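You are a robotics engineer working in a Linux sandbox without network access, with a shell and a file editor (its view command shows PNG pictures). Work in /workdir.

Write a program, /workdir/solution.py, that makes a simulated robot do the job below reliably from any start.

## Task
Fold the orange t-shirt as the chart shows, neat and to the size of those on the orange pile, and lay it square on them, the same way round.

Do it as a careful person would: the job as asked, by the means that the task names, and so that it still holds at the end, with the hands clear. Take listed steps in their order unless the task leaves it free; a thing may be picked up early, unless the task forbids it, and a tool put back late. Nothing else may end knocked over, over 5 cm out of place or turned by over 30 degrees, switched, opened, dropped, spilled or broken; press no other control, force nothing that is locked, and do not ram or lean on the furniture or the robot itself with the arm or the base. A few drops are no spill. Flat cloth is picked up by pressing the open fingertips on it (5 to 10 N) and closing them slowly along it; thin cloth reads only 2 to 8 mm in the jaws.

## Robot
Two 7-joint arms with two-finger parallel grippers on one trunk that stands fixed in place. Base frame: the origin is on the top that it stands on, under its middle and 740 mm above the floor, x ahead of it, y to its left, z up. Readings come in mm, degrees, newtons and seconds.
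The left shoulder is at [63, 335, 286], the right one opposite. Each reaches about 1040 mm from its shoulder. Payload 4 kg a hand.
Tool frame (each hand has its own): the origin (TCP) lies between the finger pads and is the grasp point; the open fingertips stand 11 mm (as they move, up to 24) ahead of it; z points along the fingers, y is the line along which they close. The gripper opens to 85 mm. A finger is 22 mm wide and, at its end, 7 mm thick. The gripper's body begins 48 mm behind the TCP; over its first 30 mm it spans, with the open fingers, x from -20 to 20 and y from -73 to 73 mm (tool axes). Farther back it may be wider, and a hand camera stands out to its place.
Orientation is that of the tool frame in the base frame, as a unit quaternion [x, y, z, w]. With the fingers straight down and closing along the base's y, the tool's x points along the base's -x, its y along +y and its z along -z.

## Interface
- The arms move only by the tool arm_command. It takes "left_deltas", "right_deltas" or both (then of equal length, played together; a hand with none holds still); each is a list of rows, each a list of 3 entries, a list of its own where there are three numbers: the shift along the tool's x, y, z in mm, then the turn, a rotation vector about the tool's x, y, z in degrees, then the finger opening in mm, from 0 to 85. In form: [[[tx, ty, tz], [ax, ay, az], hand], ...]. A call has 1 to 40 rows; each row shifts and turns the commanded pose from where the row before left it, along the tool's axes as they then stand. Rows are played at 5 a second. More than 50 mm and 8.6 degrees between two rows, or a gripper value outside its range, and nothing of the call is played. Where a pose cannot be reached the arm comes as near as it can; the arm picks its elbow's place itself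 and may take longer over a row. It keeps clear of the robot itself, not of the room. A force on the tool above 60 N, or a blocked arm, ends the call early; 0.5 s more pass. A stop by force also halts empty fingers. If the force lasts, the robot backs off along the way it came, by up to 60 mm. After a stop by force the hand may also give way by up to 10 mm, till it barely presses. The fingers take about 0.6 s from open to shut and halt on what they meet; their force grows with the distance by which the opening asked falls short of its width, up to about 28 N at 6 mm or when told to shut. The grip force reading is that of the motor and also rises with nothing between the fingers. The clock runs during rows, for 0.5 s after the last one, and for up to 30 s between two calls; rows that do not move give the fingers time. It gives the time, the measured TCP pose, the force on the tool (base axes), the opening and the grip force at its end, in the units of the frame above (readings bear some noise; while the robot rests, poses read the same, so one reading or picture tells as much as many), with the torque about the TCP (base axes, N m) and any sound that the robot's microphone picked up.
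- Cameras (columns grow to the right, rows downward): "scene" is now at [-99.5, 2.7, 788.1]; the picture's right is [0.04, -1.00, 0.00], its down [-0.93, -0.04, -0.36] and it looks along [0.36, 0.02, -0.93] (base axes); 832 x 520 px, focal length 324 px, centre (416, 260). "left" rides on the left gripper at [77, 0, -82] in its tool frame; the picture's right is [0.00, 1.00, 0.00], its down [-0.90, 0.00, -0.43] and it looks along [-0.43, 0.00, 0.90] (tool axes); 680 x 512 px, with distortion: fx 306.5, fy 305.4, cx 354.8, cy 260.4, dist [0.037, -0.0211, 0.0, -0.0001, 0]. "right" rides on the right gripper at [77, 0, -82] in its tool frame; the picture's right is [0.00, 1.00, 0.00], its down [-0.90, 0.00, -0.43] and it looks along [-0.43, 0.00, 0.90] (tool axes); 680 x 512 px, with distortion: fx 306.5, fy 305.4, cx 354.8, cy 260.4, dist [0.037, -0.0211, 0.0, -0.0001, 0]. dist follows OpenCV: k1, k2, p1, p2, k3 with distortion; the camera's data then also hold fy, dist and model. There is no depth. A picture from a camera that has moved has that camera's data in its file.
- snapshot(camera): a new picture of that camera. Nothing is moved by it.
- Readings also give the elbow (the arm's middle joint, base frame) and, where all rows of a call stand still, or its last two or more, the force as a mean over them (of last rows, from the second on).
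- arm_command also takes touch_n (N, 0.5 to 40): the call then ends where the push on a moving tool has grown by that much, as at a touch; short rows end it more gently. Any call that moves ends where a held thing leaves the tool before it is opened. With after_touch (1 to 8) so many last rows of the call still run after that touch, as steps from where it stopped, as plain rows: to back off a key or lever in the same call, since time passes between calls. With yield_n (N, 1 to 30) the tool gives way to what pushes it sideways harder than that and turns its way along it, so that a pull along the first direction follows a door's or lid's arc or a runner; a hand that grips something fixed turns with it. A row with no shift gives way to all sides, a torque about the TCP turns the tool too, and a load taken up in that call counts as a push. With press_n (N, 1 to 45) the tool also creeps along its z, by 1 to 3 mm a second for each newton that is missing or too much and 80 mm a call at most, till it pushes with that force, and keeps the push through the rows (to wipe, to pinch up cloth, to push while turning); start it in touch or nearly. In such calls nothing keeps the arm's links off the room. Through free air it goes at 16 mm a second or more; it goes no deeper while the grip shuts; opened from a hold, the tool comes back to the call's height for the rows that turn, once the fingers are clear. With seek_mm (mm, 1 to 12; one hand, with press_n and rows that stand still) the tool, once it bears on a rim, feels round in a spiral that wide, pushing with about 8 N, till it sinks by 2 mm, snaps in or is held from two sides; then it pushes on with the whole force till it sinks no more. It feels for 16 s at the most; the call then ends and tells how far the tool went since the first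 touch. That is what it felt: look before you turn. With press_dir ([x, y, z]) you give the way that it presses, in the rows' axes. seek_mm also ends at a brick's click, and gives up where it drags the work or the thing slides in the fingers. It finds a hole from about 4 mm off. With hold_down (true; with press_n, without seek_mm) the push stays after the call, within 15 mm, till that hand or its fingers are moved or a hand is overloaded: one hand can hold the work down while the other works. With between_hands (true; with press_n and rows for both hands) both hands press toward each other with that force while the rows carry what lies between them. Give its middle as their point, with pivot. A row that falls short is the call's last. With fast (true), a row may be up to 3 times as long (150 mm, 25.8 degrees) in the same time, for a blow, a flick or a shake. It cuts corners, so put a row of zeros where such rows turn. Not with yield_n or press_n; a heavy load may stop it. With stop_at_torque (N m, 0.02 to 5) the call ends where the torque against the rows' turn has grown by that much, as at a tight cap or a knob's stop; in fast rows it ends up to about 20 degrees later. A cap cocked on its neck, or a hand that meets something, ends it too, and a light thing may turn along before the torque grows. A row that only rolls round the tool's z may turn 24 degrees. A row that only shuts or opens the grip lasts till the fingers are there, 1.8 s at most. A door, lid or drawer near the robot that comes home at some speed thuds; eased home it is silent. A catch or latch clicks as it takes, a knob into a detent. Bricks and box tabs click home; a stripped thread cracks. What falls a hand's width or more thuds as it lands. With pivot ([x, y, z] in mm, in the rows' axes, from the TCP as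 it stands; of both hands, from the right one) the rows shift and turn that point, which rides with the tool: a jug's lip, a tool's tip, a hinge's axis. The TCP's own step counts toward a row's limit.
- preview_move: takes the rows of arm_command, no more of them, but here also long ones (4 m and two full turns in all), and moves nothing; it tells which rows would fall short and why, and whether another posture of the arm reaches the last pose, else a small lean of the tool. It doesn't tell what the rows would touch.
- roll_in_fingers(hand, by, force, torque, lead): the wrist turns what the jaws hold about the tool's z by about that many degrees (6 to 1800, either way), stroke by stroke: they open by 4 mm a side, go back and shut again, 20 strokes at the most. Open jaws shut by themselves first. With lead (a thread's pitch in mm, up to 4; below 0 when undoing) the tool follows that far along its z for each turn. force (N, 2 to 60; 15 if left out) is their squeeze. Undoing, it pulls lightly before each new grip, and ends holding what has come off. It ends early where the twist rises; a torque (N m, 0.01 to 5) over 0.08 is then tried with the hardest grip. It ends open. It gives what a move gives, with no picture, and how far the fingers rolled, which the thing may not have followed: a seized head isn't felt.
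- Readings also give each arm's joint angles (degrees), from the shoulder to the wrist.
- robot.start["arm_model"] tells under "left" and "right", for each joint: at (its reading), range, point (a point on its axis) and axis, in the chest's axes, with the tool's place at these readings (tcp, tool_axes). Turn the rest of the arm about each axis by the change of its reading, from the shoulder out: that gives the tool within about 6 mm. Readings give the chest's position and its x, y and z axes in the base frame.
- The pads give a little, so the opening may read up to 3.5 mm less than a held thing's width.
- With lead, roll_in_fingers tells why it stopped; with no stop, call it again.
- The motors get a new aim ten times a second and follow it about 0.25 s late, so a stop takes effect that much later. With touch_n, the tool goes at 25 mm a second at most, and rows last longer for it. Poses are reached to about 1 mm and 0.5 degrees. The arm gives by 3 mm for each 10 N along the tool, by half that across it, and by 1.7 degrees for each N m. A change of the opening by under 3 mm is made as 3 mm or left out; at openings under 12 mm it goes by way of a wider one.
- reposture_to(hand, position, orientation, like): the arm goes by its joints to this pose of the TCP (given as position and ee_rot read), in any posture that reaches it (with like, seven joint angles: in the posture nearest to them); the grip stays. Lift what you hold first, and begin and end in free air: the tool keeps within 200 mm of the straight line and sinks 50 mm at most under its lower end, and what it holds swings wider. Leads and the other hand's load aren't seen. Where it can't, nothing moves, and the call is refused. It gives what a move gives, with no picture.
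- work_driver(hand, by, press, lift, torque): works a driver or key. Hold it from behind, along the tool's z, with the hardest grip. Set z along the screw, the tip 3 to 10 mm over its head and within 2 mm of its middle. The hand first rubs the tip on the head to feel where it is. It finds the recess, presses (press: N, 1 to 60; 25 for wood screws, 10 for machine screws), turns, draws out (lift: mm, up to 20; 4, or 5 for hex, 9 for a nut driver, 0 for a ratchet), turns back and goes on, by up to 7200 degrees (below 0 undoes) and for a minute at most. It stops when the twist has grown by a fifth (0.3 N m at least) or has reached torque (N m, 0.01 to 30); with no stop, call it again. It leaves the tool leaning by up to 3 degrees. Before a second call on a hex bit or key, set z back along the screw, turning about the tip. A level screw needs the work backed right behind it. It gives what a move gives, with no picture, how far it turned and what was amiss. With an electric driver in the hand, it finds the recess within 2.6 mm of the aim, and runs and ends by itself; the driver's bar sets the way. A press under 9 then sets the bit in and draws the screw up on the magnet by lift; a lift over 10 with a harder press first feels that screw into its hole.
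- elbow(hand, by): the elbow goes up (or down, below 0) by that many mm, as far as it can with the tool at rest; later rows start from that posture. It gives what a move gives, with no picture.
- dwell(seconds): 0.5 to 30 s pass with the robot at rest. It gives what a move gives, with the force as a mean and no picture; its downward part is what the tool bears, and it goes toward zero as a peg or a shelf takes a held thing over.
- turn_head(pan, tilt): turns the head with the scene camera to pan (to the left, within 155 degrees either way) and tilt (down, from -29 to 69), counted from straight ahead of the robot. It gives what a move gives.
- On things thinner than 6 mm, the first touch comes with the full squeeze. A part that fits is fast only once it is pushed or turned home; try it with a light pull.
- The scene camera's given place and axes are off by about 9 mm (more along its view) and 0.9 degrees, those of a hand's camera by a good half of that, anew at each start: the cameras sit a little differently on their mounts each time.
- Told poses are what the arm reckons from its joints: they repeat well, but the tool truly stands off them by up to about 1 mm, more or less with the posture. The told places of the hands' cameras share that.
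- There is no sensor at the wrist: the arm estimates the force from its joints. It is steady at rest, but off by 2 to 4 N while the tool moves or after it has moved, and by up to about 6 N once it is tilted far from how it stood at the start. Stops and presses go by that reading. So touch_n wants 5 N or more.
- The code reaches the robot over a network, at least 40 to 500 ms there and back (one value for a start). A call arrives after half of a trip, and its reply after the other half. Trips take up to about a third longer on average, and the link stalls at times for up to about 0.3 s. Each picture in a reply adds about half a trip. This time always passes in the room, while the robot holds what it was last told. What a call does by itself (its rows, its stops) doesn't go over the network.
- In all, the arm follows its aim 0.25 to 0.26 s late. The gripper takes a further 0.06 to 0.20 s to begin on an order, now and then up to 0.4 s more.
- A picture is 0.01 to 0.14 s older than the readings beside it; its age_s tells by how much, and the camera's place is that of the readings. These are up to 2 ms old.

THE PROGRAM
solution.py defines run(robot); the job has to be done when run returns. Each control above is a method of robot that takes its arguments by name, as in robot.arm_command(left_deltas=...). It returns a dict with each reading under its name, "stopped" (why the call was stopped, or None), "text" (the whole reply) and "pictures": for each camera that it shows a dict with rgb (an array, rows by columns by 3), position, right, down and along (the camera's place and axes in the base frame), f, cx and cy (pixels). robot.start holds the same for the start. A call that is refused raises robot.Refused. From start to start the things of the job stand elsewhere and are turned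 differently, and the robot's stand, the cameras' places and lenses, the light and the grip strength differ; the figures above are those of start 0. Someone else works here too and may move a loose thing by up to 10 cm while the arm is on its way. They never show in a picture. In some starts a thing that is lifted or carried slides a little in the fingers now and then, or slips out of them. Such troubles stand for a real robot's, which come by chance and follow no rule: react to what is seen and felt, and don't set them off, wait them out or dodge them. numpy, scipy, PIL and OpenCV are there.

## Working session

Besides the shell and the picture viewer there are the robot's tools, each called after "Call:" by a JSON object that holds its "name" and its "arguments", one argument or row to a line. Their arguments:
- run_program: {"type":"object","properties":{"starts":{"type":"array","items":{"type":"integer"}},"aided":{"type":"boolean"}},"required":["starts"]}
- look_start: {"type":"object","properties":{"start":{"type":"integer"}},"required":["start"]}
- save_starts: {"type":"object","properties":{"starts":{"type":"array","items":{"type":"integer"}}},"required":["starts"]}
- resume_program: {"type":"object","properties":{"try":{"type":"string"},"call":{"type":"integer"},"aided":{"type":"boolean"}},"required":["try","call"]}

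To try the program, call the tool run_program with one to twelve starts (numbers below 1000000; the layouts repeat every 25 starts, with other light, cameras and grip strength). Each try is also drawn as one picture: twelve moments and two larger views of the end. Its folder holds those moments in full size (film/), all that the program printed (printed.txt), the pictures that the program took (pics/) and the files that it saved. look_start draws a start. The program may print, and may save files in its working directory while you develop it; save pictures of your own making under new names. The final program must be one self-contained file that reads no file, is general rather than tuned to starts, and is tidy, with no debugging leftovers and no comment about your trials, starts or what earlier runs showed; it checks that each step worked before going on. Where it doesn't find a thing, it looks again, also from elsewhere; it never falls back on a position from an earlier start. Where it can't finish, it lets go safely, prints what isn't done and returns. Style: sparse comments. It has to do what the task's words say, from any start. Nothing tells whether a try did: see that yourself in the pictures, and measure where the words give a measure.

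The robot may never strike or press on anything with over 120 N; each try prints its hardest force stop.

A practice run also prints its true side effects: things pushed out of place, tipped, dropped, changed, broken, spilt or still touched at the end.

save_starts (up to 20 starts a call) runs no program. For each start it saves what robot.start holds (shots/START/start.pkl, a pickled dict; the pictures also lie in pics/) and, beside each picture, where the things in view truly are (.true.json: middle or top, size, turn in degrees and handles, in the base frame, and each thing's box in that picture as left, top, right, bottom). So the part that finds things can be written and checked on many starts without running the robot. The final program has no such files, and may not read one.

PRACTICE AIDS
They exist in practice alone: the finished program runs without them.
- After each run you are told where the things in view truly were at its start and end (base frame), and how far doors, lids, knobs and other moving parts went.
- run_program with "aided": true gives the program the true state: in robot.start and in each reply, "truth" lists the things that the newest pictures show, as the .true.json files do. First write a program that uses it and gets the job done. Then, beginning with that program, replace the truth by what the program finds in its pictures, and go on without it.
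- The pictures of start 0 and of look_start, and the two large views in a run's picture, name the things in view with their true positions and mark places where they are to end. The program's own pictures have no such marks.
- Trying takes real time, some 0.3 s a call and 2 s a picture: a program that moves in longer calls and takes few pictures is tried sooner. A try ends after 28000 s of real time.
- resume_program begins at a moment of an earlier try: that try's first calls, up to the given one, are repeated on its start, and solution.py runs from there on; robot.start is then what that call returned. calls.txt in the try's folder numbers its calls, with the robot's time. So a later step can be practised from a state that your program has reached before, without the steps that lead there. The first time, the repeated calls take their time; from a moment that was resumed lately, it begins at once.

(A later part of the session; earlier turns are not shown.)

```bash
cd /workdir && cat dev/motion.py && cat dev/arms.py
```

```text
"""Folds the loose orange t-shirt as the chart shows and lays it on the orange pile."""
from collections import namedtuple
from contextlib import suppress
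from itertools import product

import cv2
import numpy as np
from scipy import ndimage
from scipy.optimize import least_squares
from scipy.sparse.csgraph import dijkstra
from scipy.spatial.transform import Rotation


class Failed(Exception):
    """A step did not work."""


# ---------------------------------------------------------------- geometry (mm, degrees)

def vec(*a):
    return np.array(a, float)


def norm(v):
    return np.linalg.norm(v, axis=-1)


def unit(v):
    return np.asarray(v, float) / np.maximum(norm(v), 1e-9)[..., None]


def way(degrees):
    return np.stack([np.cos(np.radians(degrees)), np.sin(np.radians(degrees))], -1)


def angle(v):
    return np.degrees(np.arctan2(v[..., 1], v[..., 0]))


def wrap(degrees):
    return (degrees + 180) % 360 - 180


def left_of(v):
    return vec(-v[1], v[0])


def raised(points, z):
    points = np.asarray(points, float)[..., :2]
    return np.concatenate([points, np.broadcast_to(z, points.shape[:-1])[..., None]], -1)


def lattice(first, second):
    return np.stack(np.meshgrid(first, second, indexing="ij"), -1).astype(float)


class Frame:
    """On the table: u runs toward a shirt's collar, v to the left of that."""

    def __init__(self, origin, degrees):
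        self.origin, self.degrees = np.array(origin[:2], float), float(degrees)
        self.u = way(self.degrees)
        self.v = left_of(self.u)

    def at(self, u, v=0.):
        return self.origin + np.multiply.outer(u, self.u) + np.multiply.outer(v, self.v)

    def world(self, points):
        return self.at(*np.moveaxis(np.asarray(points, float), -1, 0))

    def local(self, points):
        d = np.asarray(points)[..., :2] - self.origin
        return np.stack([d @ self.u, d @ self.v], -1)


# ---------------------------------------------------------------- arm model
# A hand pose is [x, y, z of the fingertips, yaw, lean x, lean y]. At zero lean the fingers point
# down; they close across the yaw's direction, and the camera stands out on the opposite side.

HANDS = ("left", "right")
SHOULDER = {"left": vec(60, 330, 286), "right": vec(60, -330, 286)}
UPPER_ARM, FOREARM, WRIST_TO_TIP, TCP_TO_TIP = 421., 314., 333., 23.
# Spheres (x, y, z from the fingertips, radius) in tool axes; the last one is the wrist.
HAND_BALLS = np.array([
    [0, 0, -22, 24], [0, 30, -68, 30], [0, -30, -68, 30], [0, 0, -108, 45], [77, 0, -113, 32],
    [0, 0, -165, 45], [52, 24, -198, 33], [52, -24, -198, 33], [0, 0, -255, 46], [0, 0, -333, 54]], float)
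ARM_RADII, ELBOW = np.r_[HAND_BALLS[:, 3], 46, 46, 50, 62, 62, 62, 64], 13
# Capsules (end, end, radius): the arms' columns and shoulders, then the camera post.
TRUNK = [((60, y, low), (60, y, 290), r) for y in (330, -330) for low, r in ((0, 55), (270, 64))]
TRUNK += [((0, 0, 0), (0, 0, 25), 50), ((0, 0, 85), (45, 0, 85), 27),
          ((0, 0, 100), (-140, 0, 740), 24), ((-120, 0, 780), (-120, 0, 800), 80)]
LEANS = lattice(*[np.arange(-80, 81, 10)] * 2).reshape(-1, 2)
LEANS = LEANS[norm(LEANS) < 84]


def tool_axes(pose):
    flat = pose.reshape(-1, 6)
    lean = Rotation.from_rotvec(np.radians(np.c_[flat[:, 5], -flat[:, 4], 0 * flat[:, 4]]))
    c, s = way(flat[:, 3]).T
    upright = np.stack([-c, -s, 0 * c, -s, c, 0 * c, 0 * c, 0 * c, 0 * c - 1], -1).reshape(-1, 3, 3)
    return (lean.as_matrix() @ upright).reshape(pose.shape[:-1] + (3, 3))


def heading(hand, point):
    inward = -30 if hand == "left" else 30
    return wrap(angle(point[..., :2] - SHOULDER[hand][:2]) - inward) + inward


def arm_shape(hand, pose):
    """Spheres along the arm with its elbow up, and by how much it oversteps its joint ranges."""
    axes = tool_axes(pose)
    balls = pose[..., None, :3] + HAND_BALLS[:, :3] @ np.swapaxes(axes, -1, -2)
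    wrist, shoulder = balls[..., -1, :], SHOULDER[hand]
    reach = wrist - shoulder
    span, ahead = norm(reach), unit(reach)
    up = unit(vec(0, 0, 1) - ahead * ahead[..., 2:])
    held = span.clip(150, 734)[..., None]
    along = (held ** 2 + UPPER_ARM ** 2 - FOREARM ** 2) / (2 * held)
    elbow = shoulder + along * ahead + np.sqrt((UPPER_ARM ** 2 - along ** 2).clip(0)) * up
    forearm = unit(wrist - elbow)
    bend = np.degrees(np.arccos((forearm * axes[..., 2]).sum(-1).clip(-1, 1)))
    hinge = np.cross(forearm, axes[..., 2]) + .3 * np.cross(up, ahead)
    roll = pose[..., 3] - heading(hand, wrist) - 180
    roll += wrap(angle((hinge[..., None] * axes[..., [1, 0]]).sum(-2) * vec(-1, 1)) - roll)
    # An arm that reaches past the other one's column has to pass in front of it.
    tip_past, wrist_past = (-np.sign(shoulder[1]) * p[..., 1] - 330 for p in (pose, wrist))
    share = (tip_past / (tip_past - wrist_past).clip(1)).clip(0, 1)
    behind = (150 - pose[..., 0] - share * (wrist[..., 0] - pose[..., 0])) * (tip_past / 40).clip(0, 1)
    over = np.stack([252 - span, span - 712, 3 * (bend - 106), 2 * (abs(roll) - 155),
                     130 - norm(reach[..., :2]), behind], -1)
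    links = [wrist + (elbow - wrist) * k for k in (.25, .5, .75, 1)]
    links += [elbow + (shoulder - elbow) * k for k in (.22, .44, .66)]
    return np.concatenate([balls, np.stack(links, -2)], -2), over


def capsule_gap(balls, radii, capsules):
    a, b = (np.array([c[i] for c in capsules], float) for i in (0, 1))
    d = balls[..., None, :] - a
    k = ((d * (b - a)).sum(-1) / ((b - a) ** 2).sum(-1)).clip(0, 1)
    gap = norm(d - k[..., None] * (b - a)) - radii[:, None] - [c[2] for c in capsules]
    return gap.reshape(balls.shape[:-2] + (-1,))


def arm_strain(hand, pose, obstacles, spare=0.):
    balls, over = arm_shape(hand, pose)
    n = len(HAND_BALLS) + 2
    near = 14 + spare - np.concatenate([capsule_gap(balls[..., :n, :], ARM_RADII[:n], TRUNK + obstacles),
                                        capsule_gap(balls[..., n:, :], ARM_RADII[n:] + 14, TRUNK[-2:])], -1)
    low = 8 + ARM_RADII[3:n] - balls[..., 3:n, 2]
    return balls, np.concatenate([over + spare * vec(1, 1, 1, 2, 0, 0), near, low], -1).clip(0)


def pair_strain(a, b, spare=0.):
    square = (a * a).sum(-1)[..., None] + (b * b).sum(-1)[..., None, :] - 2 * a @ np.swapaxes(b, -1, -2)
    gap = np.sqrt(square.clip(0)) - ARM_RADII[:, None] - ARM_RADII
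    return (20 + spare - gap).clip(0).reshape(gap.shape[:-2] + (-1,))


def strain(poses, obstacles, spare=0.):
    a, left = arm_strain("left", poses[..., :6], obstacles, spare)
    b, right = arm_strain("right", poses[..., 6:], obstacles, spare)
    return np.concatenate([left, right, pair_strain(a, b, spare)], -1)


def relax(wish, weight, obstacles, spare, guess):
    """Bends a two-hand path (knots by 12) as little as it takes to be reachable and clear."""
    n = len(wish)
    diff = np.diff(np.eye(n), axis=0)
    smooth = np.kron(diff.T @ diff, np.diag(np.tile([.12, .12, .12, .3, .35, .35], 2) ** 2))
    spring = smooth + np.diag(weight.ravel() ** 2)
    probes = np.r_[np.zeros((1, 12)), .05 * np.eye(12)]

    def cost(x):
        d = (x - wish).ravel()
        return d @ spring @ d + (strain(x[1:], obstacles, spare) ** 2).sum()

    x, best = guess, cost(guess)
    for _ in range(25):
        if best < 1e-3:
            break
        r = strain(x[:, None] + probes, obstacles, spare)
        r[0] = 0
        jac = (r[:, 1:] - r[:, :1]) / .05
        hess = spring.copy()
        for i in range(n):
            hess[12 * i:12 * i + 12, 12 * i:12 * i + 12] += jac[i] @ jac[i].T
        grad = spring @ (x - wish).ravel() + (jac @ r[:, 0, :, None]).ravel()
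        step = -np.linalg.solve(hess, grad).reshape(n, 12)
        step *= min(1, 40 / max(abs(step).max(), 1e-9))
        trials = ((cost(x + k * step), x + k * step) for k in (1, .4, .15, .05))
        lower, trial = next((t for t in trials if t[0] < best), (None, None))
        if trial is None:
            break
        x, gain, best = trial, best - lower, lower
        if gain < .003 * best:
            break
    return x, best


def choose_leans(path, weight, obstacles, spare):
    """Gives each hand in turn the smoothest run of leans that is reachable and clear."""
    jump = .25 * ((LEANS[:, None] - LEANS) ** 2).sum(-1)
    path = path.copy()
    strains = [(arm_strain(h, path[:, 6 * i:6 * i + 6], obstacles)[1] ** 2).sum() for i, h in enumerate(HANDS)]
    for i in np.argsort(strains)[::-1]:
        own, other = slice(6 * i, 6 * i + 6), slice(6 - 6 * i, 12 - 6 * i)
        poses = path[:, None, own].repeat(len(LEANS), 1)
        poses[..., 4:] = LEANS
        balls, over = arm_strain(HANDS[i], poses, obstacles, spare)
        clash = pair_strain(balls, arm_shape(HANDS[1 - i], path[:, None, other])[0], spare)
        pull = (LEANS - path[:, None, own][..., 4:]) * weight[:, None, own][..., 4:]
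        cost = (over ** 2).sum(-1) + .3 * (clash ** 2).sum(-1) + (pull ** 2).sum(-1)
        for k in range(1, len(path)):
            cost[k] += (cost[k - 1] + jump).min(1)
        pick = cost[-1].argmin()
        for k in range(len(path) - 1, 0, -1):
            if weight[k, own][4] < 5:
                path[k, own] = poses[k, pick]
            pick = (cost[k - 1] + jump[pick]).argmin()
    return path


def detour(start, goal, obstacles):
    """The best chain of random stops between two poses of both hands."""
    rng = np.random.default_rng(0)
    share, stray = (rng.choice(values, (700, 2)).repeat(6, 1) for values in ((0, 0, .5, 1, 1), (0, 1, 1)))
    stops = start + share * (goal - start) + stray * rng.normal(0, np.tile([110, 110, 90, 40, 15, 15], 2), (700, 12))
    stops[:, 2::6] = stops[:, 2::6].clip(100, 480)
    stops = rng.permutation(np.unique(stops, axis=0))
    stops = np.vstack([start, goal, stops[np.argsort(strain(stops, obstacles, 5.).max(-1), kind="stable")[:56]]])
    i, j = np.triu_indices(len(stops), 1)
    samples = stops[i, None] + np.linspace(.04, .96, 12)[:, None] * (stops[j] - stops[i])[:, None]
    graph = np.zeros((len(stops),) * 2)
    graph[i, j] = 1 + knots(stops[j] - stops[i]) * (1 + (strain(samples, obstacles) ** 2).sum(-1).mean(-1) / 30)
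    onward, chain = dijkstra(graph, False, 1, True)[1], [0]
    while onward[chain[-1]] != 1:
        chain.append(onward[chain[-1]])
    return stops[chain[1:]]


def knots(change, mm=60., degrees=25.):
    """How many steps of that size a change of both hands' poses takes."""
    d = change.reshape(change.shape[:-1] + (2, 6))
    return np.maximum((norm(d[..., :3]) + .4 * norm(d[..., 4:])) / mm, norm(d[..., 3:]) / degrees).max(-1)


# ---------------------------------------------------------------- motion

# How firmly each number of a pose is kept.
FIXED = vec(30, 30, 30, 30, 30, 30)
ON_TRACK = vec(5, 5, 5, .4, .2, .2)
ROUGHLY = vec(.4, .4, 3, .1, .2, .2)
PARKED = vec(.3, .3, .3, .02, .1, .1)
LOOSE = vec(.06, .06, .08, .03, .05, .05)

# A pinch: where it ends, the direction in which the fingers close, and by how much that may be off.
Grip = namedtuple("Grip", "point closing slack")
# A moment of a carry: a point for each grip, and how far the cloth has turned since the pinch.
Key = namedtuple("Key", "points turn")
# Two grips, the fingers' opening for them, the track from there and the direction in which the cloth is laid.
# In a scoop the inner finger pins the layers, while the outer one, leaning, ploughs along the table.
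Move = namedtuple("Move", "grips bite track onward scoop", defaults=[np.zeros(2), False])
SCOOP_LEAN, LAY_LEAN = 12., 22.


def slide(move, grip):
    return move.scoop * move.bite / 2 * way(grip.closing)


class Arms:
    def __init__(self, robot):
        self.robot, self.obstacles = robot, []
        self.pose, self.opening, self.holding = {}, {}, {}
        self.read(robot.start)
        for h in HANDS:
            width = robot.start[h + "_gripper_width"]
            self.opening[h] = min(width, 85.) if width > 12 else 0.

    def read(self, reply):
        self.reply = reply
        for h in HANDS:
            rot = Rotation.from_quat(reply[h + "_ee_rot"])
            z = rot.apply([0, 0, 1])
            lean = unit(z[:2]) * np.degrees(np.arccos(np.clip(-z[2], -1, 1)))
            x = (Rotation.from_rotvec(np.radians([-lean[1], lean[0], 0])) * rot).apply([-1, 0, 0])
            tip = reply[h + "_position"] + TCP_TO_TIP * z
            roll = reply[h + "_joint angles"][6] * (-1 if h == "left" else 1)
            near = heading(h, tip - WRIST_TO_TIP * z) + 180 + roll
            self.pose[h] = np.r_[tip, near + wrap(angle(x) - near), lean]

    def deltas(self, hand, path, widths):
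        poses = np.vstack([self.pose[hand], path])
        axes = tool_axes(poses)
        back = np.swapaxes(axes[:-1], 1, 2)
        shifts = (back @ np.diff(poses[:, :3] - TCP_TO_TIP * axes[..., 2], axis=0)[..., None])[..., 0]
        turns = Rotation.from_matrix(back @ axes[1:]).as_rotvec(degrees=True)
        shifts *= np.minimum(1, 49.9 / norm(shifts).clip(1))[:, None]
        turns *= np.minimum(1, 8.55 / norm(turns).clip(1))[:, None]
        return [[s.tolist(), t.tolist(), float(w)] for s, t, w in zip(shifts, turns, widths)]

    def send(self, paths, openings=None, **options):
        """Plays up to 40 poses for each hand in paths; tells whether the hands got there."""
        widths = {h: (openings or {}).get(h, [self.opening[h]] * len(path)) for h, path in paths.items()}
        rows = {h + "_deltas": self.deltas(h, path, widths[h]) for h, path in paths.items()}
        self.read(self.robot.arm_command(**rows, **options))
        self.opening.update({h: widths[h][-1] for h in paths})
        log_move(self, paths)  # DEV
        return not self.reply["stopped"] and all(
            norm(self.pose[h][:3] - path[-1, :3]) < 12 and norm(self.pose[h][3:] - path[-1, 3:]) < 8
            for h, path in paths.items())

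    def both(self):
        return np.r_[self.pose["left"], self.pose["right"]]

    def route(self, ways, spare=0., poses=None):
        """ways: for each moving hand, a list of (pose, weight). Returns knots, their legs and the cost."""
        poses = poses or self.pose
        wish, weight, legs = [np.r_[poses["left"], poses["right"]]], [np.r_[FIXED, FIXED]], [0]
        last = weight[0]
        for i in range(max(map(len, ways.values()))):
            aims = [ways[h][i] if h in ways else (poses[h], FIXED) for h in HANDS]
            goal, hold = (np.concatenate(part) for part in zip(*aims))
            start = wish[-1]
            n = int(np.ceil(max(knots(goal - start), .01)))
            for k in range(1, n + 1):
                wish.append(start + (goal - start) * k / n)
                weight.append(hold if k == n else np.minimum(hold, last))
                legs.append(i)
            last = hold
        task = np.array(wish), np.array(weight), self.obstacles, spare
        path, cost = relax(*task, task[0])
        if cost > 200:
            path, cost = min((path, cost), relax(*task, choose_leans(*task)), key=lambda found: found[1])
        return path, np.array(legs), cost

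    def follow(self, ways, step=46., opening=None, leave=0):
        """Plays all but the last `leave` legs. Where the arms fall short, the rest is planned anew with more room."""
        for spare in (0., 6., 14.):
            path, legs, _ = self.route(ways, spare)
            path = path[legs <= legs[-1] - leave]
            clock = np.r_[0, np.cumsum(knots(np.diff(path, axis=0), step, 7.8) + 1e-6)]
            ticks = np.linspace(0, clock[-1], int(np.ceil(clock[-1])) + 1)[1:]
            rows = np.stack([np.interp(ticks, clock, column) for column in path.T], -1)
            log_plan(rows, self.obstacles)  # DEV
            swing = max(np.ptp(heading(h, arm_shape(h, rows[:, 6 * i:6 * i + 6])[0][:, ELBOW])) for i, h in enumerate(HANDS))
            for part in np.array_split(rows, min(len(rows), int(max(len(rows) / 40.5, swing / 50)) + 1)):
                paths = {h: part[:, 6 * i:6 * i + 6] for i, h in enumerate(HANDS) if h in ways}
                arrived = self.send(paths, {h: [w] * len(part) for h, w in (opening or {}).items()})
                self.raise_elbows()
                if not arrived:
                    break
            else:
                return True
            if self.lost():
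                break
            knot = knots(path - self.both()).argmin()
            ways = {h: w[legs[min(knot + 1, len(path) - 1)]:] for h, w in ways.items()}
        return False

    def travel(self, goals, opening=None, hold=FIXED):
        """Empty hands go up, across and down to their goals; by a detour, if they would meet."""
        rise, goal = self.both(), np.concatenate([goals[h] for h in HANDS])
        over, high = goal.copy(), np.minimum(rise, goal)[2::6].clip(100)
        rise[2::6], over[2::6] = np.maximum(high, rise[2::6]), np.maximum(high, goal[2::6])

        def ways(stops):
            chain = [(rise, ROUGHLY), *((stop, LOOSE) for stop in stops), (over, np.minimum(hold, ROUGHLY)), (goal, hold)]
            return {h: [(poses[6 * i:6 * i + 6], weight) for poses, weight in chain] for i, h in enumerate(HANDS)}

        def worst(choice):
            return strain(self.route(choice)[0], self.obstacles).max()

        middle = (rise + over) / 2
        middle[2::6] += (.2 * norm((over - rise).reshape(2, 6)[:, :2])).clip(None, 60)
        choice = ways([middle])
        if worst(choice) > 7:
            choice = min(choice, ways(detour(rise, over, self.obstacles)), key=worst)
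            log('   detour', len(choice['left']))  # DEV
        return self.follow(choice, opening=opening)

    def drift(self, hand):
        return norm(self.reply[hand + "_elbow"] - arm_shape(hand, self.pose[hand])[0][ELBOW])

    def raise_elbows(self):
        """The elbows lag sideways in long swings, and then get in the other arm's way."""
        for h in HANDS:
            if self.drift(h) > 60 and self.pose[h][2] > 45:
                before = self.drift(h), self.reply['time']  # DEV
                self.read(self.robot.elbow(hand=h, by=300))
                log('   elbow', h, I([before[0], self.drift(h)]), '%.1f' % (self.reply['time'] - before[1]), I(self.reply[h + '_joint angles']))  # DEV

    def unwind(self):
        """Brings the shoulder joints back to the middle of their ranges; the hands have to be in free air."""
        for h, sign in zip(HANDS, (-1, 1)):
            joints = self.reply[h + "_joint angles"]
            if abs(joints[2]) > 12 or joints[1] < 0:
                ahead = heading(h, self.pose[h])
                like = [sign * ahead, 20, 0, 100, 0, 60, sign * (self.pose[h][3] - ahead - 180)]
                with suppress(self.robot.Refused):
                    self.read(self.robot.reposture_to(
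                        hand=h, position=self.reply[h + "_position"], orientation=self.reply[h + "_ee_rot"],
                        like=[float(q) for q in like]))

    def stances(self, hand, move, i, yaw):
        """The hand's best poses with their costs, at the start of grip i and at each key."""
        grip = move.grips[i]
        off, lean = lattice(np.linspace(-grip.slack, grip.slack, 3), np.arange(-44, 45, 4)).reshape(-1, 2).T
        # Leaning, the fingertips touch with a corner.
        corner = 11 * np.cos(np.radians(lean)) * np.clip(lean / 10, -1, 1)
        ahead = way(yaw + off)
        poses = np.c_[grip.point[:2] - slide(move, grip) + ahead * corner[:, None],
                      grip.point[2] + 11 * abs(np.sin(np.radians(lean))), yaw + off,
                      ahead * lean[:, None] + move.scoop * SCOOP_LEAN * way(grip.closing + off)]
        sets = [(poses, (lean / 4) ** 2 + (off / 6) ** 2 + ((yaw - self.pose[hand][3]) / 60) ** 2)]
        for key in move.track:
            easy = heading(hand, key.points[i]) + 180
            twisted = np.clip(yaw + key.turn, easy - 145, easy + 145)
            poses = np.c_[np.tile(np.r_[key.points[i], twisted], (len(LEANS), 1)), LEANS]
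            sets.append((poses, (norm(LEANS) / 12) ** 2 + ((twisted - yaw - key.turn) / 4) ** 2))
        found = []
        for poses, cost in sets:
            balls, over = arm_strain(hand, poses, self.obstacles)
            cost = cost + (over ** 2).sum(-1)
            keep = np.argsort(cost)[:36]
            found.append((poses[keep], balls[keep], cost[keep]))
        return found

    def holds(self, move, count):
        """The best ways for the two hands to take two grips, judged at each key by itself: (cost, poses)."""
        options = {}
        for h, (i, grip) in product(HANDS, enumerate(move.grips)):
            ahead = heading(h, grip.point) + 180
            yaws = ahead + wrap(grip.closing + 90 - ahead) + 180 * np.arange(-2, 3)
            options[h, i] = [self.stances(h, move, i, yaw) for yaw in yaws if abs(yaw - ahead) < 200]
        pairs = [(sum(s[2][0] for s in a + b), hands, a, b) for hands in (HANDS, HANDS[::-1])
                 for a, b in product(options[hands[0], 0], options[hands[1], 1])]
        found = []
        for least, hands, a, b in sorted(pairs, key=lambda pair: pair[0]):
            if len(found) >= count and least > found[count - 1][0]:
                break
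            costs = [p[2][:, None] + q[2] + (pair_strain(p[1][:, None], q[1], 12.) ** 2).sum(-1) for p, q in zip(a, b)]
            i, j = np.unravel_index(costs[0].argmin(), costs[0].shape)
            found.append((sum(c.min() for c in costs), dict(zip(hands, (a[0][0][i], b[0][0][j])))))
            found.sort(key=lambda hold: hold[0])
        return found[:count]

    def choose(self, move):
        """The hands' poses for the grips, in the grips' order, from which they can best follow the track."""
        best = (np.inf, None)
        for cost, poses in self.holds(move, 5):
            if cost < best[0]:
                ways = self.along(self.grasp(poses, move), move, poses)
                best = min(best, (cost + self.route(ways, 0., poses)[2], poses), key=lambda hold: hold[0])
                log('   hold', I(cost), I(best[0]), {h: I(p) for h, p in poses.items()})  # DEV
        return best[1]

    @staticmethod
    def grasp(poses, move):
        return {h: (pose[3], pose[:2] + slide(move, grip) - grip.point[:2])
                for (h, pose), grip in zip(poses.items(), move.grips)}

    @staticmethod
    def along(holding, move, poses):
        """The ways of holding hands through the track's keys; they end leaning back toward the laid cloth."""
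        ways = {}
        for i, (h, (yaw, offset)) in enumerate(holding.items()):
            leans = np.linspace(poses[h][4:], -LAY_LEAN * move.onward, len(move.track) + 1)[1:]
            ways[h] = [(np.r_[Frame(key.points[i], key.turn).at(*offset), key.points[i, 2], yaw + key.turn, lean], ON_TRACK)
                       for key, lean in zip(move.track, leans)]
        return ways

    def take(self, move):
        """Presses the open fingertips on the cloth and closes them slowly."""
        poses = self.choose(move)
        log('take', {h: I(p) for h, p in poses.items()})  # DEV
        above, down = ({h: p + vec(0, 0, z, 0, 0, 0) for h, p in poses.items()} for z in (50, 1))
        if not self.travel(above, {h: move.bite for h in poses}):
            raise Failed("the hands could not get above the cloth")
        self.follow({h: [(p, FIXED)] for h, p in down.items()}, 25.)
        closing = vec(1, 1, 1, .8, .6, .4, .2, 0, 0, 0)
        self.send({h: self.pose[h] + np.outer(1 - closing, np.r_[slide(move, grip), -2, 0, 0, 0])
                   for h, grip in zip(poses, move.grips)}, {h: move.bite * closing for h in poses}, press_n=7.5)
        self.holding = self.grasp(poses, move)
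        if self.lost():
            raise Failed("the fingers missed the cloth")

    def lost(self):
        return any(self.reply[h + "_gripper_width"] < .9 for h in self.holding)

    def carry(self, move, step, leave=0):
        arrived = self.follow(self.along(self.holding, move, self.pose), step, leave=leave)
        if self.lost() or not arrived:
            raise Failed("the cloth slipped from the fingers" if self.lost() else "a hand fell short")

    def let_go(self, onward=np.zeros(2)):
        """Opens the fingers; sweeping on, the hinder one wipes the pinched end flat."""
        hands, self.holding = list(self.holding), {}
        step, width = np.r_[onward, 0, 0, 0, 0], 26. if onward.any() else 36.
        if hands:
            self.send({h: np.tile(self.pose[h] + 10 * step, (2, 1)) for h in hands}, {h: [width] * 2 for h in hands})
        if hands and onward.any():
            self.follow({h: [(self.pose[h] + 40 * step, ROUGHLY)] for h in hands}, 14.)
```

```bash
cd /workdir && cat dev/vision.py && cat dev/devlog.py
```

```text
# ---------------------------------------------------------------- vision

# The flat shirt, in a frame at the middle of its hem; side is always the sign of v on the side meant.
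LENGTH, SHOULDER_LINE, HALF_WIDTH, SLEEVE = 480., 468., 176., vec(365, 262)
OUTLINE = vec((0, HALF_WIDTH), (287, HALF_WIDTH), (287, 215), SLEEVE, (415, 205), (LENGTH, 55))
OUTLINE = np.r_[OUTLINE, OUTLINE[::-1] * vec(1, -1)]


class View:
    """A picture with its camera; error is the mount's shift (mm) and turn (degrees) in camera axes."""

    def __init__(self, picture, error=np.zeros(6)):
        self.picture, self.rgb = picture, np.ascontiguousarray(picture["rgb"])
        axes = np.array([picture["right"], picture["down"], picture["along"]], float).T
        self.place = np.array(picture["position"], float) + axes @ error[:3]
        self.axes = axes @ Rotation.from_rotvec(error[3:], degrees=True).as_matrix()
        self.focal = vec(picture["f"], picture.get("fy", picture["f"]))
        self.centre = vec(picture["cx"], picture["cy"])
        self.dist = np.array(picture.get("dist", np.zeros(5)), float)

    def pixels(self, points):
        d = (np.asarray(points, float) - self.place) @ self.axes
        p = d[..., :2] / d[..., 2:].clip(1)
        r2 = (p * p).sum(-1, keepdims=True)
        k1, k2, p1, p2, k3 = self.dist
        q = p * (1 + r2 * (k1 + r2 * (k2 + r2 * k3)) + 2 * (p @ vec(p2, p1))[..., None]) + r2 * vec(p2, p1)
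        return np.where(r2 < 3, q * self.focal + self.centre, -1e3)

    def ground(self, pixels, z):
        p = ((np.asarray(pixels, float) - self.centre) / self.focal).reshape(-1, 1, 2)
        p = cv2.undistortPoints(p, np.eye(3), self.dist).reshape(-1, 2)
        rays = np.c_[p, np.ones(len(p))] @ self.axes.T
        hits = self.place + rays * ((z - self.place[2]) / rays[:, 2:].clip(None, -1e-3))
        return hits[:, :2].reshape(np.shape(pixels))

    def sample(self, image, grid, z):
        """The image at a grid of points on the level z; zero outside the picture."""
        p = self.pixels(raised(grid, z)).astype(np.float32)
        return cv2.remap(image, p[..., 0], p[..., 1], cv2.INTER_LINEAR)

    def orange(self):
        """Above 0.5 on orange cloth."""
        r, g, b = np.moveaxis(cv2.GaussianBlur(self.rgb.astype(np.float32), (0, 0), .7), -1, 0)
        return ((r - g) / (r + g + 12) / .44).clip(0, 1) * (b < .62 * r + 8)

    def cloth(self, grid, z):
        """1 on orange cloth, -1 on anything light, 0 where black fingers or the picture's rim hide it."""
        red = self.rgb[..., 0].astype(np.float32)
        light = self.sample(cv2.erode(red, np.ones((7, 7))), grid, z) > .6 * np.percentile(red, 80)
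        return np.where(self.sample(self.orange(), grid, z) > .5, 1., -1. * light)

    def coloured(self):
        """Above 0.5 on anything of a strong colour."""
        rgb = cv2.GaussianBlur(self.rgb.astype(np.float32), (0, 0), 1.)
        return np.ptp(rgb, axis=-1) / (rgb.max(-1) + 30) * 1.15

    def blank(self, points):
        """Paints over what lies within these points' hull."""
        self.rgb = cv2.fillConvexPoly(self.rgb.copy(), np.int32(hull(self.pixels(points))), (90, 90, 90))

    def outlines(self, z, least, measure=orange):
        """The orange patches' outlines on the level z, largest first."""
        fine = cv2.resize(measure(self), None, fx=2, fy=2, interpolation=cv2.INTER_LINEAR) > .5
        contours = cv2.findContours(fine.astype(np.uint8), cv2.RETR_EXTERNAL, cv2.CHAIN_APPROX_NONE)[0]
        shapes = [self.ground((c[:, 0] - .5) / 2, z) for c in contours if len(c) > 40]
        return [evenly(s) for s in sorted(shapes, key=area, reverse=True) if least < area(s) < 3e5]


def area(outline):
    return cv2.contourArea(outline.astype(np.float32))


def hull(outline):
    return cv2.convexHull(outline.astype(np.float32))[:, 0].astype(float)


def depth_in(outline, points):
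    """How far inside the outline each point lies; below zero outside."""
    contour = outline.astype(np.float32)
    depths = [cv2.pointPolygonTest(contour, (float(x), float(y)), True) for x, y in points.reshape(-1, 2)]
    return np.reshape(depths, points.shape[:-1])


def along(polygon, step):
    loop = np.vstack([polygon, polygon[:1]])
    run = np.r_[0, np.cumsum(norm(np.diff(loop, axis=0)))]
    return np.stack([np.interp(np.arange(0, run[-1], step), run, column) for column in loop.T], -1)


def evenly(outline):
    """Smoothed, anticlockwise, with a point every 2 mm."""
    loop = along(ndimage.gaussian_filter1d(outline, 1.5, axis=0, mode="wrap"), 2.)
    return loop if cv2.contourArea(loop.astype(np.float32), True) > 0 else loop[::-1]


def fit_line(points):
    """A point on the line and its direction, heedless of strays."""
    dx, dy, x, y = cv2.fitLine(points.astype(np.float32), cv2.DIST_WELSCH, 3, .01, .01).ravel()
    return vec(x, y), vec(dx, dy)


def crossing(a, b):
    return a[0] + a[1] * (left_of(b[1]) @ (b[0] - a[0])) / (left_of(b[1]) @ a[1])


def corners(loop, reach=30):
    """Sharp corners with straight sides: (point, inward direction, place along the outline)."""
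    before, after = np.roll(loop, reach, 0) - loop, np.roll(loop, -reach, 0) - loop
    opening = (angle(before) - angle(after)) % 360
    found = []
    for i in np.flatnonzero((opening == ndimage.minimum_filter1d(opening, 41, mode="wrap")) & (opening < 122)):
        sides = [loop[(i + s * np.arange(5, reach + 6)) % len(loop)] for s in (-1, 1)]
        lines = [fit_line(s) for s in sides]
        bow = max(abs((s - p) @ left_of(d)).max() for s, (p, d) in zip(sides, lines))
        point = crossing(*lines)
        if bow < 4 and norm(point - loop[i]) < 12:
            found.append((point, unit(unit(before[i]) + unit(after[i])), 2. * i))
    return found


# The hem's corners as the wearer's right and left one, and the directions from them into the cloth.
Hem = namedtuple("Hem", "corners inward outline")


def find_hem(view):
    found = []
    for loop in view.outlines(3., 40000.):
        for a, b in product(corners(loop), repeat=2):
            span, run = norm(a[0] - b[0]), (b[2] - a[2]) % (2. * len(loop))
            if 280 < span < 390 and run < 1.2 * span:
                found.append((abs(span - 335) + abs(run - 350), Hem(vec(b[0], a[0]), vec(b[1], a[1]), loop)))
    return min(found, key=lambda f: f[0])[1] if found else None


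def find_neck(loop, expected):
    """The frame at the middle between the collar's tips; of all notches, the one most like the expected."""
    bulges = np.sort(cv2.convexHull(loop.astype(np.float32), returnPoints=False).ravel())
    found = []
    for i, j in zip(bulges, np.roll(bulges, -1)):
        arc = loop[np.arange(i, i + (j - i) % len(loop) + 1) % len(loop)]
        neck = Frame((arc[0] + arc[-1]) / 2, angle(arc[-1] - arc[0]) - 90)
        shift, turn = norm(neck.origin - expected.origin), abs(wrap(neck.degrees - expected.degrees))
        if 70 < norm(arc[-1] - arc[0]) < 135 and 7 < -neck.local(arc)[:, 0].min() < 45 and shift < 190 and turn < 45:
            found.append((shift + 3 * turn, neck))
    return min(found, key=lambda f: f[0])[1] if found else None


def border(points, axis, sign, low, high):
    """The outermost coordinate `axis` of an outline, as a line in the other one from low to high."""
    bands = [points[abs(points[:, 1 - axis] - at) < 2.5] for at in np.arange(low, high, 4.)]
    rim = [band[(sign * band[:, axis]).argmax()][[1 - axis, axis]] for band in bands if len(band)]
    if len(rim) < 4:
        raise Failed("an edge of the shirt is not where it should be")
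    (x, y), (dx, dy) = fit_line(np.array(rim))
    return np.poly1d([dy / dx, y - x * dy / dx])


def front_edge(view, on_table):
    """The longest straight border, light inside, that has all the given points inside."""
    grid = on_table.mean(0) + lattice(*[np.arange(-700, 701, 4)] * 2)
    grey = view.sample(view.rgb.astype(np.float32).mean(-1), grid, 0.)
    plain = ndimage.minimum_filter((grey > 0) & (view.sample(view.orange(), grid, 0.) < .4), 9)
    fall = -np.stack(np.gradient(ndimage.gaussian_filter(np.log(grey + 4), 1.2)), -1)
    steep = norm(fall)
    ridge = plain & (steep > .02) & (steep > .8 * ndimage.maximum_filter(steep, 3))
    points, directions = grid[ridge], angle(fall[ridge])
    best = np.zeros(len(points), bool)
    for degrees in np.arange(0, 360, .7):
        offsets = points @ way(degrees)
        fits = (abs(wrap(directions - degrees)) < 15) & (offsets > (on_table @ way(degrees)).max())
        if fits.sum() > best.sum():
            counts = np.convolve(np.bincount((offsets[fits] // 4 + 400).astype(int)), [1, 1, 1])
            fits &= abs(offsets - (counts.argmax() - 400.5) * 4) < 6
            best = max(best, fits, key=np.sum)
    if best.sum() < 120:
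        return None
    point, direction = fit_line(points[best])
    inward = left_of(direction) * np.sign(left_of(direction) @ (on_table.mean(0) - point))
    return Frame(point, angle(inward))


def find_spread(loop, expected, side):
    """The spread shirt's frame, from its neck, its hem and the flank on a side that lies open."""
    neck = find_neck(loop, Frame(expected.at(LENGTH), expected.degrees))
    if neck is None:
        return None
    degrees = expected.degrees if abs(wrap(neck.degrees - expected.degrees)) < 15 else neck.degrees
    frame = Frame(neck.origin - LENGTH * way(degrees), degrees)
    for _ in range(3):
        points = frame.local(loop)
        origin = frame.at(border(points, 0, -1, -70, 70)(0), border(points, 1, side, 40, 240)(20) - side * HALF_WIDTH)
        frame = Frame(origin, angle(neck.origin - origin))
    return frame


def centre_line(loop, frame, low, high):
    """The frame moved onto the middle between the two flanks, as they run from low to high."""
    middle = sum(border(frame.local(loop), 1, side, low, high) for side in (-1, 1)) / 2
    return Frame(frame.at(0., middle(0)), frame.degrees + np.degrees(np.arctan(middle[1])))


def find_shoulders(views, expected, v):
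    """The frame on the shoulders' edge at v; cloth is what one view shows as such and none as bare table."""
    grid = lattice(np.arange(-100, 90), np.arange(-170, 171))
    votes = np.array([view.cloth(expected.world(grid), 5.) for view in views])
    mask = ndimage.binary_opening((votes.max(0) > 0) & (votes.min(0) >= 0), iterations=2)
    contours = cv2.findContours(mask.astype(np.uint8), cv2.RETR_EXTERNAL, cv2.CHAIN_APPROX_NONE)[0]
    log_votes(votes)  # DEV
    if not contours:
        raise Failed("the shoulders are not to be seen")
    points, middle = max(contours, key=cv2.contourArea)[:, 0, ::-1] + grid[0, 0], 0.
    for _ in range(3):
        ends = vec(*[border(points, 0, 1, at - 14, at + 14)(at) for at in middle + v])
        middle = np.mean([border(points, 1, side, u - 70, u - 18)(u - 30) for side, u in zip((-1, 1), ends)])
    slant = np.degrees(np.arctan(np.diff(ends) / np.diff(v))).item()
    return Frame(expected.at(ends.mean(), middle), expected.degrees - np.clip(slant, -6, 6))


# A folded shirt: its frame stands in the middle, mark is the middle of its round print.
Folded = namedtuple("Folded", "frame length width mark")


def fit_box(loop, degrees):
    rim = along(hull(loop), 2.)
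    box = Frame(rim.mean(0), degrees)
    for _ in range(2):
        ends = [border(box.local(rim), 0, sign, -70, 70) for sign in (-1, 1)]
        flanks = [border(box.local(rim), 1, sign, -80, 80) for sign in (-1, 1)]
        slant = np.degrees(np.arctan((sum(flanks)[1] - sum(ends)[1]) / 4))
        box = Frame(box.at(sum(ends)(0) / 2, sum(flanks)(0) / 2), box.degrees + slant)
    return Folded(box, (ends[1] - ends[0])(0), (flanks[1] - flanks[0])(0), None)


def find_print(view, rim, z):
    """The middle of the round print inside a convex outline."""
    grid = lattice(*[np.arange(low, high, 1.5) for low, high in zip(rim.min(0), rim.max(0))])
    inside = cv2.fillConvexPoly(np.zeros(grid.shape[:2], np.uint8), np.int32((rim - grid[0, 0]) / 1.5)[:, ::-1], 1)
    room = 1.5 * ndimage.distance_transform_edt(inside & (view.sample(view.orange(), grid, z) < .5))
    return grid[room > .7 * room.max()].mean(0) if 35 < room.max() < 65 else None


def find_pile(view, z, near):
    """The top shirt's print lies toward its fold end."""
    for loop in sorted(view.outlines(z, 22000.), key=lambda o: norm(o.mean(0) - near)):
        rim = hull(loop)
        middle, sides, degrees = cv2.minAreaRect(rim.astype(np.float32))
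        boxy = 160 < min(sides) and max(sides) < 320 and area(rim) > .86 * np.prod(sides)
        mark = find_print(view, rim, z) if boxy else None
        if mark is not None:
            return fit_box(loop, degrees + 90 * round(wrap(angle(middle - mark) - degrees) / 90))._replace(mark=mark)
    return None


import time as _time
_T0=_time.time()
def log(*a):
    with open('log.txt','a') as f: print(*a,file=f)
def I(x): return str(np.round(np.asarray(x,float)).astype(int).tolist()).replace(' ','')
def log_move(arms,paths):
    l=arms.reply; o=f"t={l['time']:.1f} r={_time.time()-_T0:.0f} {l['stopped'] or ''}"; bad=False
    for h in paths:
        e=arms.pose[h]-paths[h][-1]; bad|=norm(e[:3])>9 or norm(e[3:])>5
        o+=f" | {h[0]} {I(arms.pose[h])} e{norm(e[:3]):.0f}/{norm(e[3:]):.0f} F{I(l[h+'_ft_force'])} w{l[h+'_gripper_width']}"
    log(o)
    odd=[x for x in l['text'].split('\n') if x and not x.startswith(('left_','right_','chest','head','time','left j','right j'))]
    if l['stopped'] or bad or any('reach' in x or 'sound' in x for x in odd): log('   !!',I(l['left_joint angles']),I(l['right_joint angles']),I(arms.both()),odd)
def what(j,n_obst):
    nb=len(HAND_BALLS); nc=len(TRUNK)+n_obst; m=6+(nb+2)*nc+10+nb-1
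    if j>=2*m: return f'pair {divmod(j-2*m,len(ARM_RADII))}'
    k=j%m
    return 'LR'[j//m]+' '+(['near','far','bend','roll','axis','behind'][k] if k<6 else f'ball/cap {divmod(k-6,nc)}' if k<6+(nb+2)*nc else 'post' if k<16+(nb+2)*nc else 'low')
def log_plan(rows,obst):
    s=strain(rows,obst)
    if s.max()>7:
        i,j=map(int,np.unravel_index(s.argmax(),s.shape))
        log(f'   plan strain {s.max():.0f} row {i+1}/{len(rows)} {what(j,len(obst))} at',I(rows[i]))
def truth(reply,name='orange t-shirt'):
    for x in reply.get('truth') or []:
        if x['name']==name: return x
def log_truth(tag,reply):
    x=truth(reply)
    if x: log('##',tag,"t=0",np.int32(x['own_corners']).tolist(),np.int32(x['neck']).tolist(),'top',x['top_z'],'c',np.int32(x['corners']).tolist())
def log_view(tag,view,frame=None,z=4.,marks=()):
    if frame is None: g=lattice(np.arange(600,-120,-1.5),np.arange(400,-440,-1.5)); px=lambda p:((400-p[1])/1.5,(600-p[0])/1.5)
    else: g=frame.world(lattice(np.arange(170,-170,-1.),np.arange(170,-170,-1.))); px=lambda p:(170-frame.local(p)[1],170-frame.local(p)[0])
    im=np.ascontiguousarray(view.sample(view.rgb,g,z)[...,::-1])
    for p in marks: cv2.circle(im,tuple(int(round(x)) for x in px(p)),2,(255,255,0),-1)
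    cv2.imwrite(f'o_{tag}.png',im)
def log_survey(job,scene,piles,hems,exact,clutter):
    p=job.pile; log('survey hand',job.hand,np.round(job.errors[job.hand],1).tolist(),np.round([job.errors[h] for h in HANDS if h!=job.hand][0],1).tolist(),'scene',np.round(job.errors['scene'],1).tolist(),'top %.1f'%job.top,'pile',I(p.frame.origin),round(p.frame.degrees,1),I([p.length,p.width]),I(p.frame.local(p.mark)),'edge',I(job.edge.origin@job.edge.u),round(job.edge.degrees,1),'clutter',I(clutter),len(job.arms.obstacles))
    x=truth(job.robot.start)
    if x: log('   hem err',I(exact-np.array(x['own_corners'])[:2,:2]))
    x=truth(job.robot.start,'folded orange t-shirt')
    if x: T=Frame(x['centre'],x['yaw']+90); log('   pile err',I(T.local(p.frame.origin)),round(wrap(p.frame.degrees-T.degrees),1))
    log_view('start',scene,marks=list(exact)+list(clutter)+list(job.pile_corners(0.)))
    for i,(v,_) in enumerate(piles): log_view(f'pile{i}',View(v.picture,job.errors[job.hand]),p.frame,job.top-8,job.pile_corners(0.))
def log_hang(job):
    for c in ('scene',job.hand): cv2.imwrite(f'o_hang_{c[0] if c=="scene" else "h"}.png',job.look(c).rgb[...,::-1])
def log_side(job):
    h=job.hand; p=job.pile.frame.origin; yaw=heading(h,p)+180+100; yaw+=wrap(job.pile.frame.degrees-yaw+45)%90-45
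    job.arms.travel({**job.parked(),h:np.r_[p-150*way(yaw),130,yaw,0,0]},{h:85.},ROUGHLY) if norm(p-150*way(yaw)-SHOULDER[h][:2])>200 else None
    cv2.imwrite('o_side.png',job.look(h).rgb[...,::-1])
def log_votes(v):
    im=np.stack([127+127*v[0],127+127*v[-1],255*((v.max(0)>0)&(v.min(0)>=0))],-1); cv2.imwrite('o_votes.png',np.uint8(im[::-1,::-1]))
VAR=__VAR__
PER=__PER__
```

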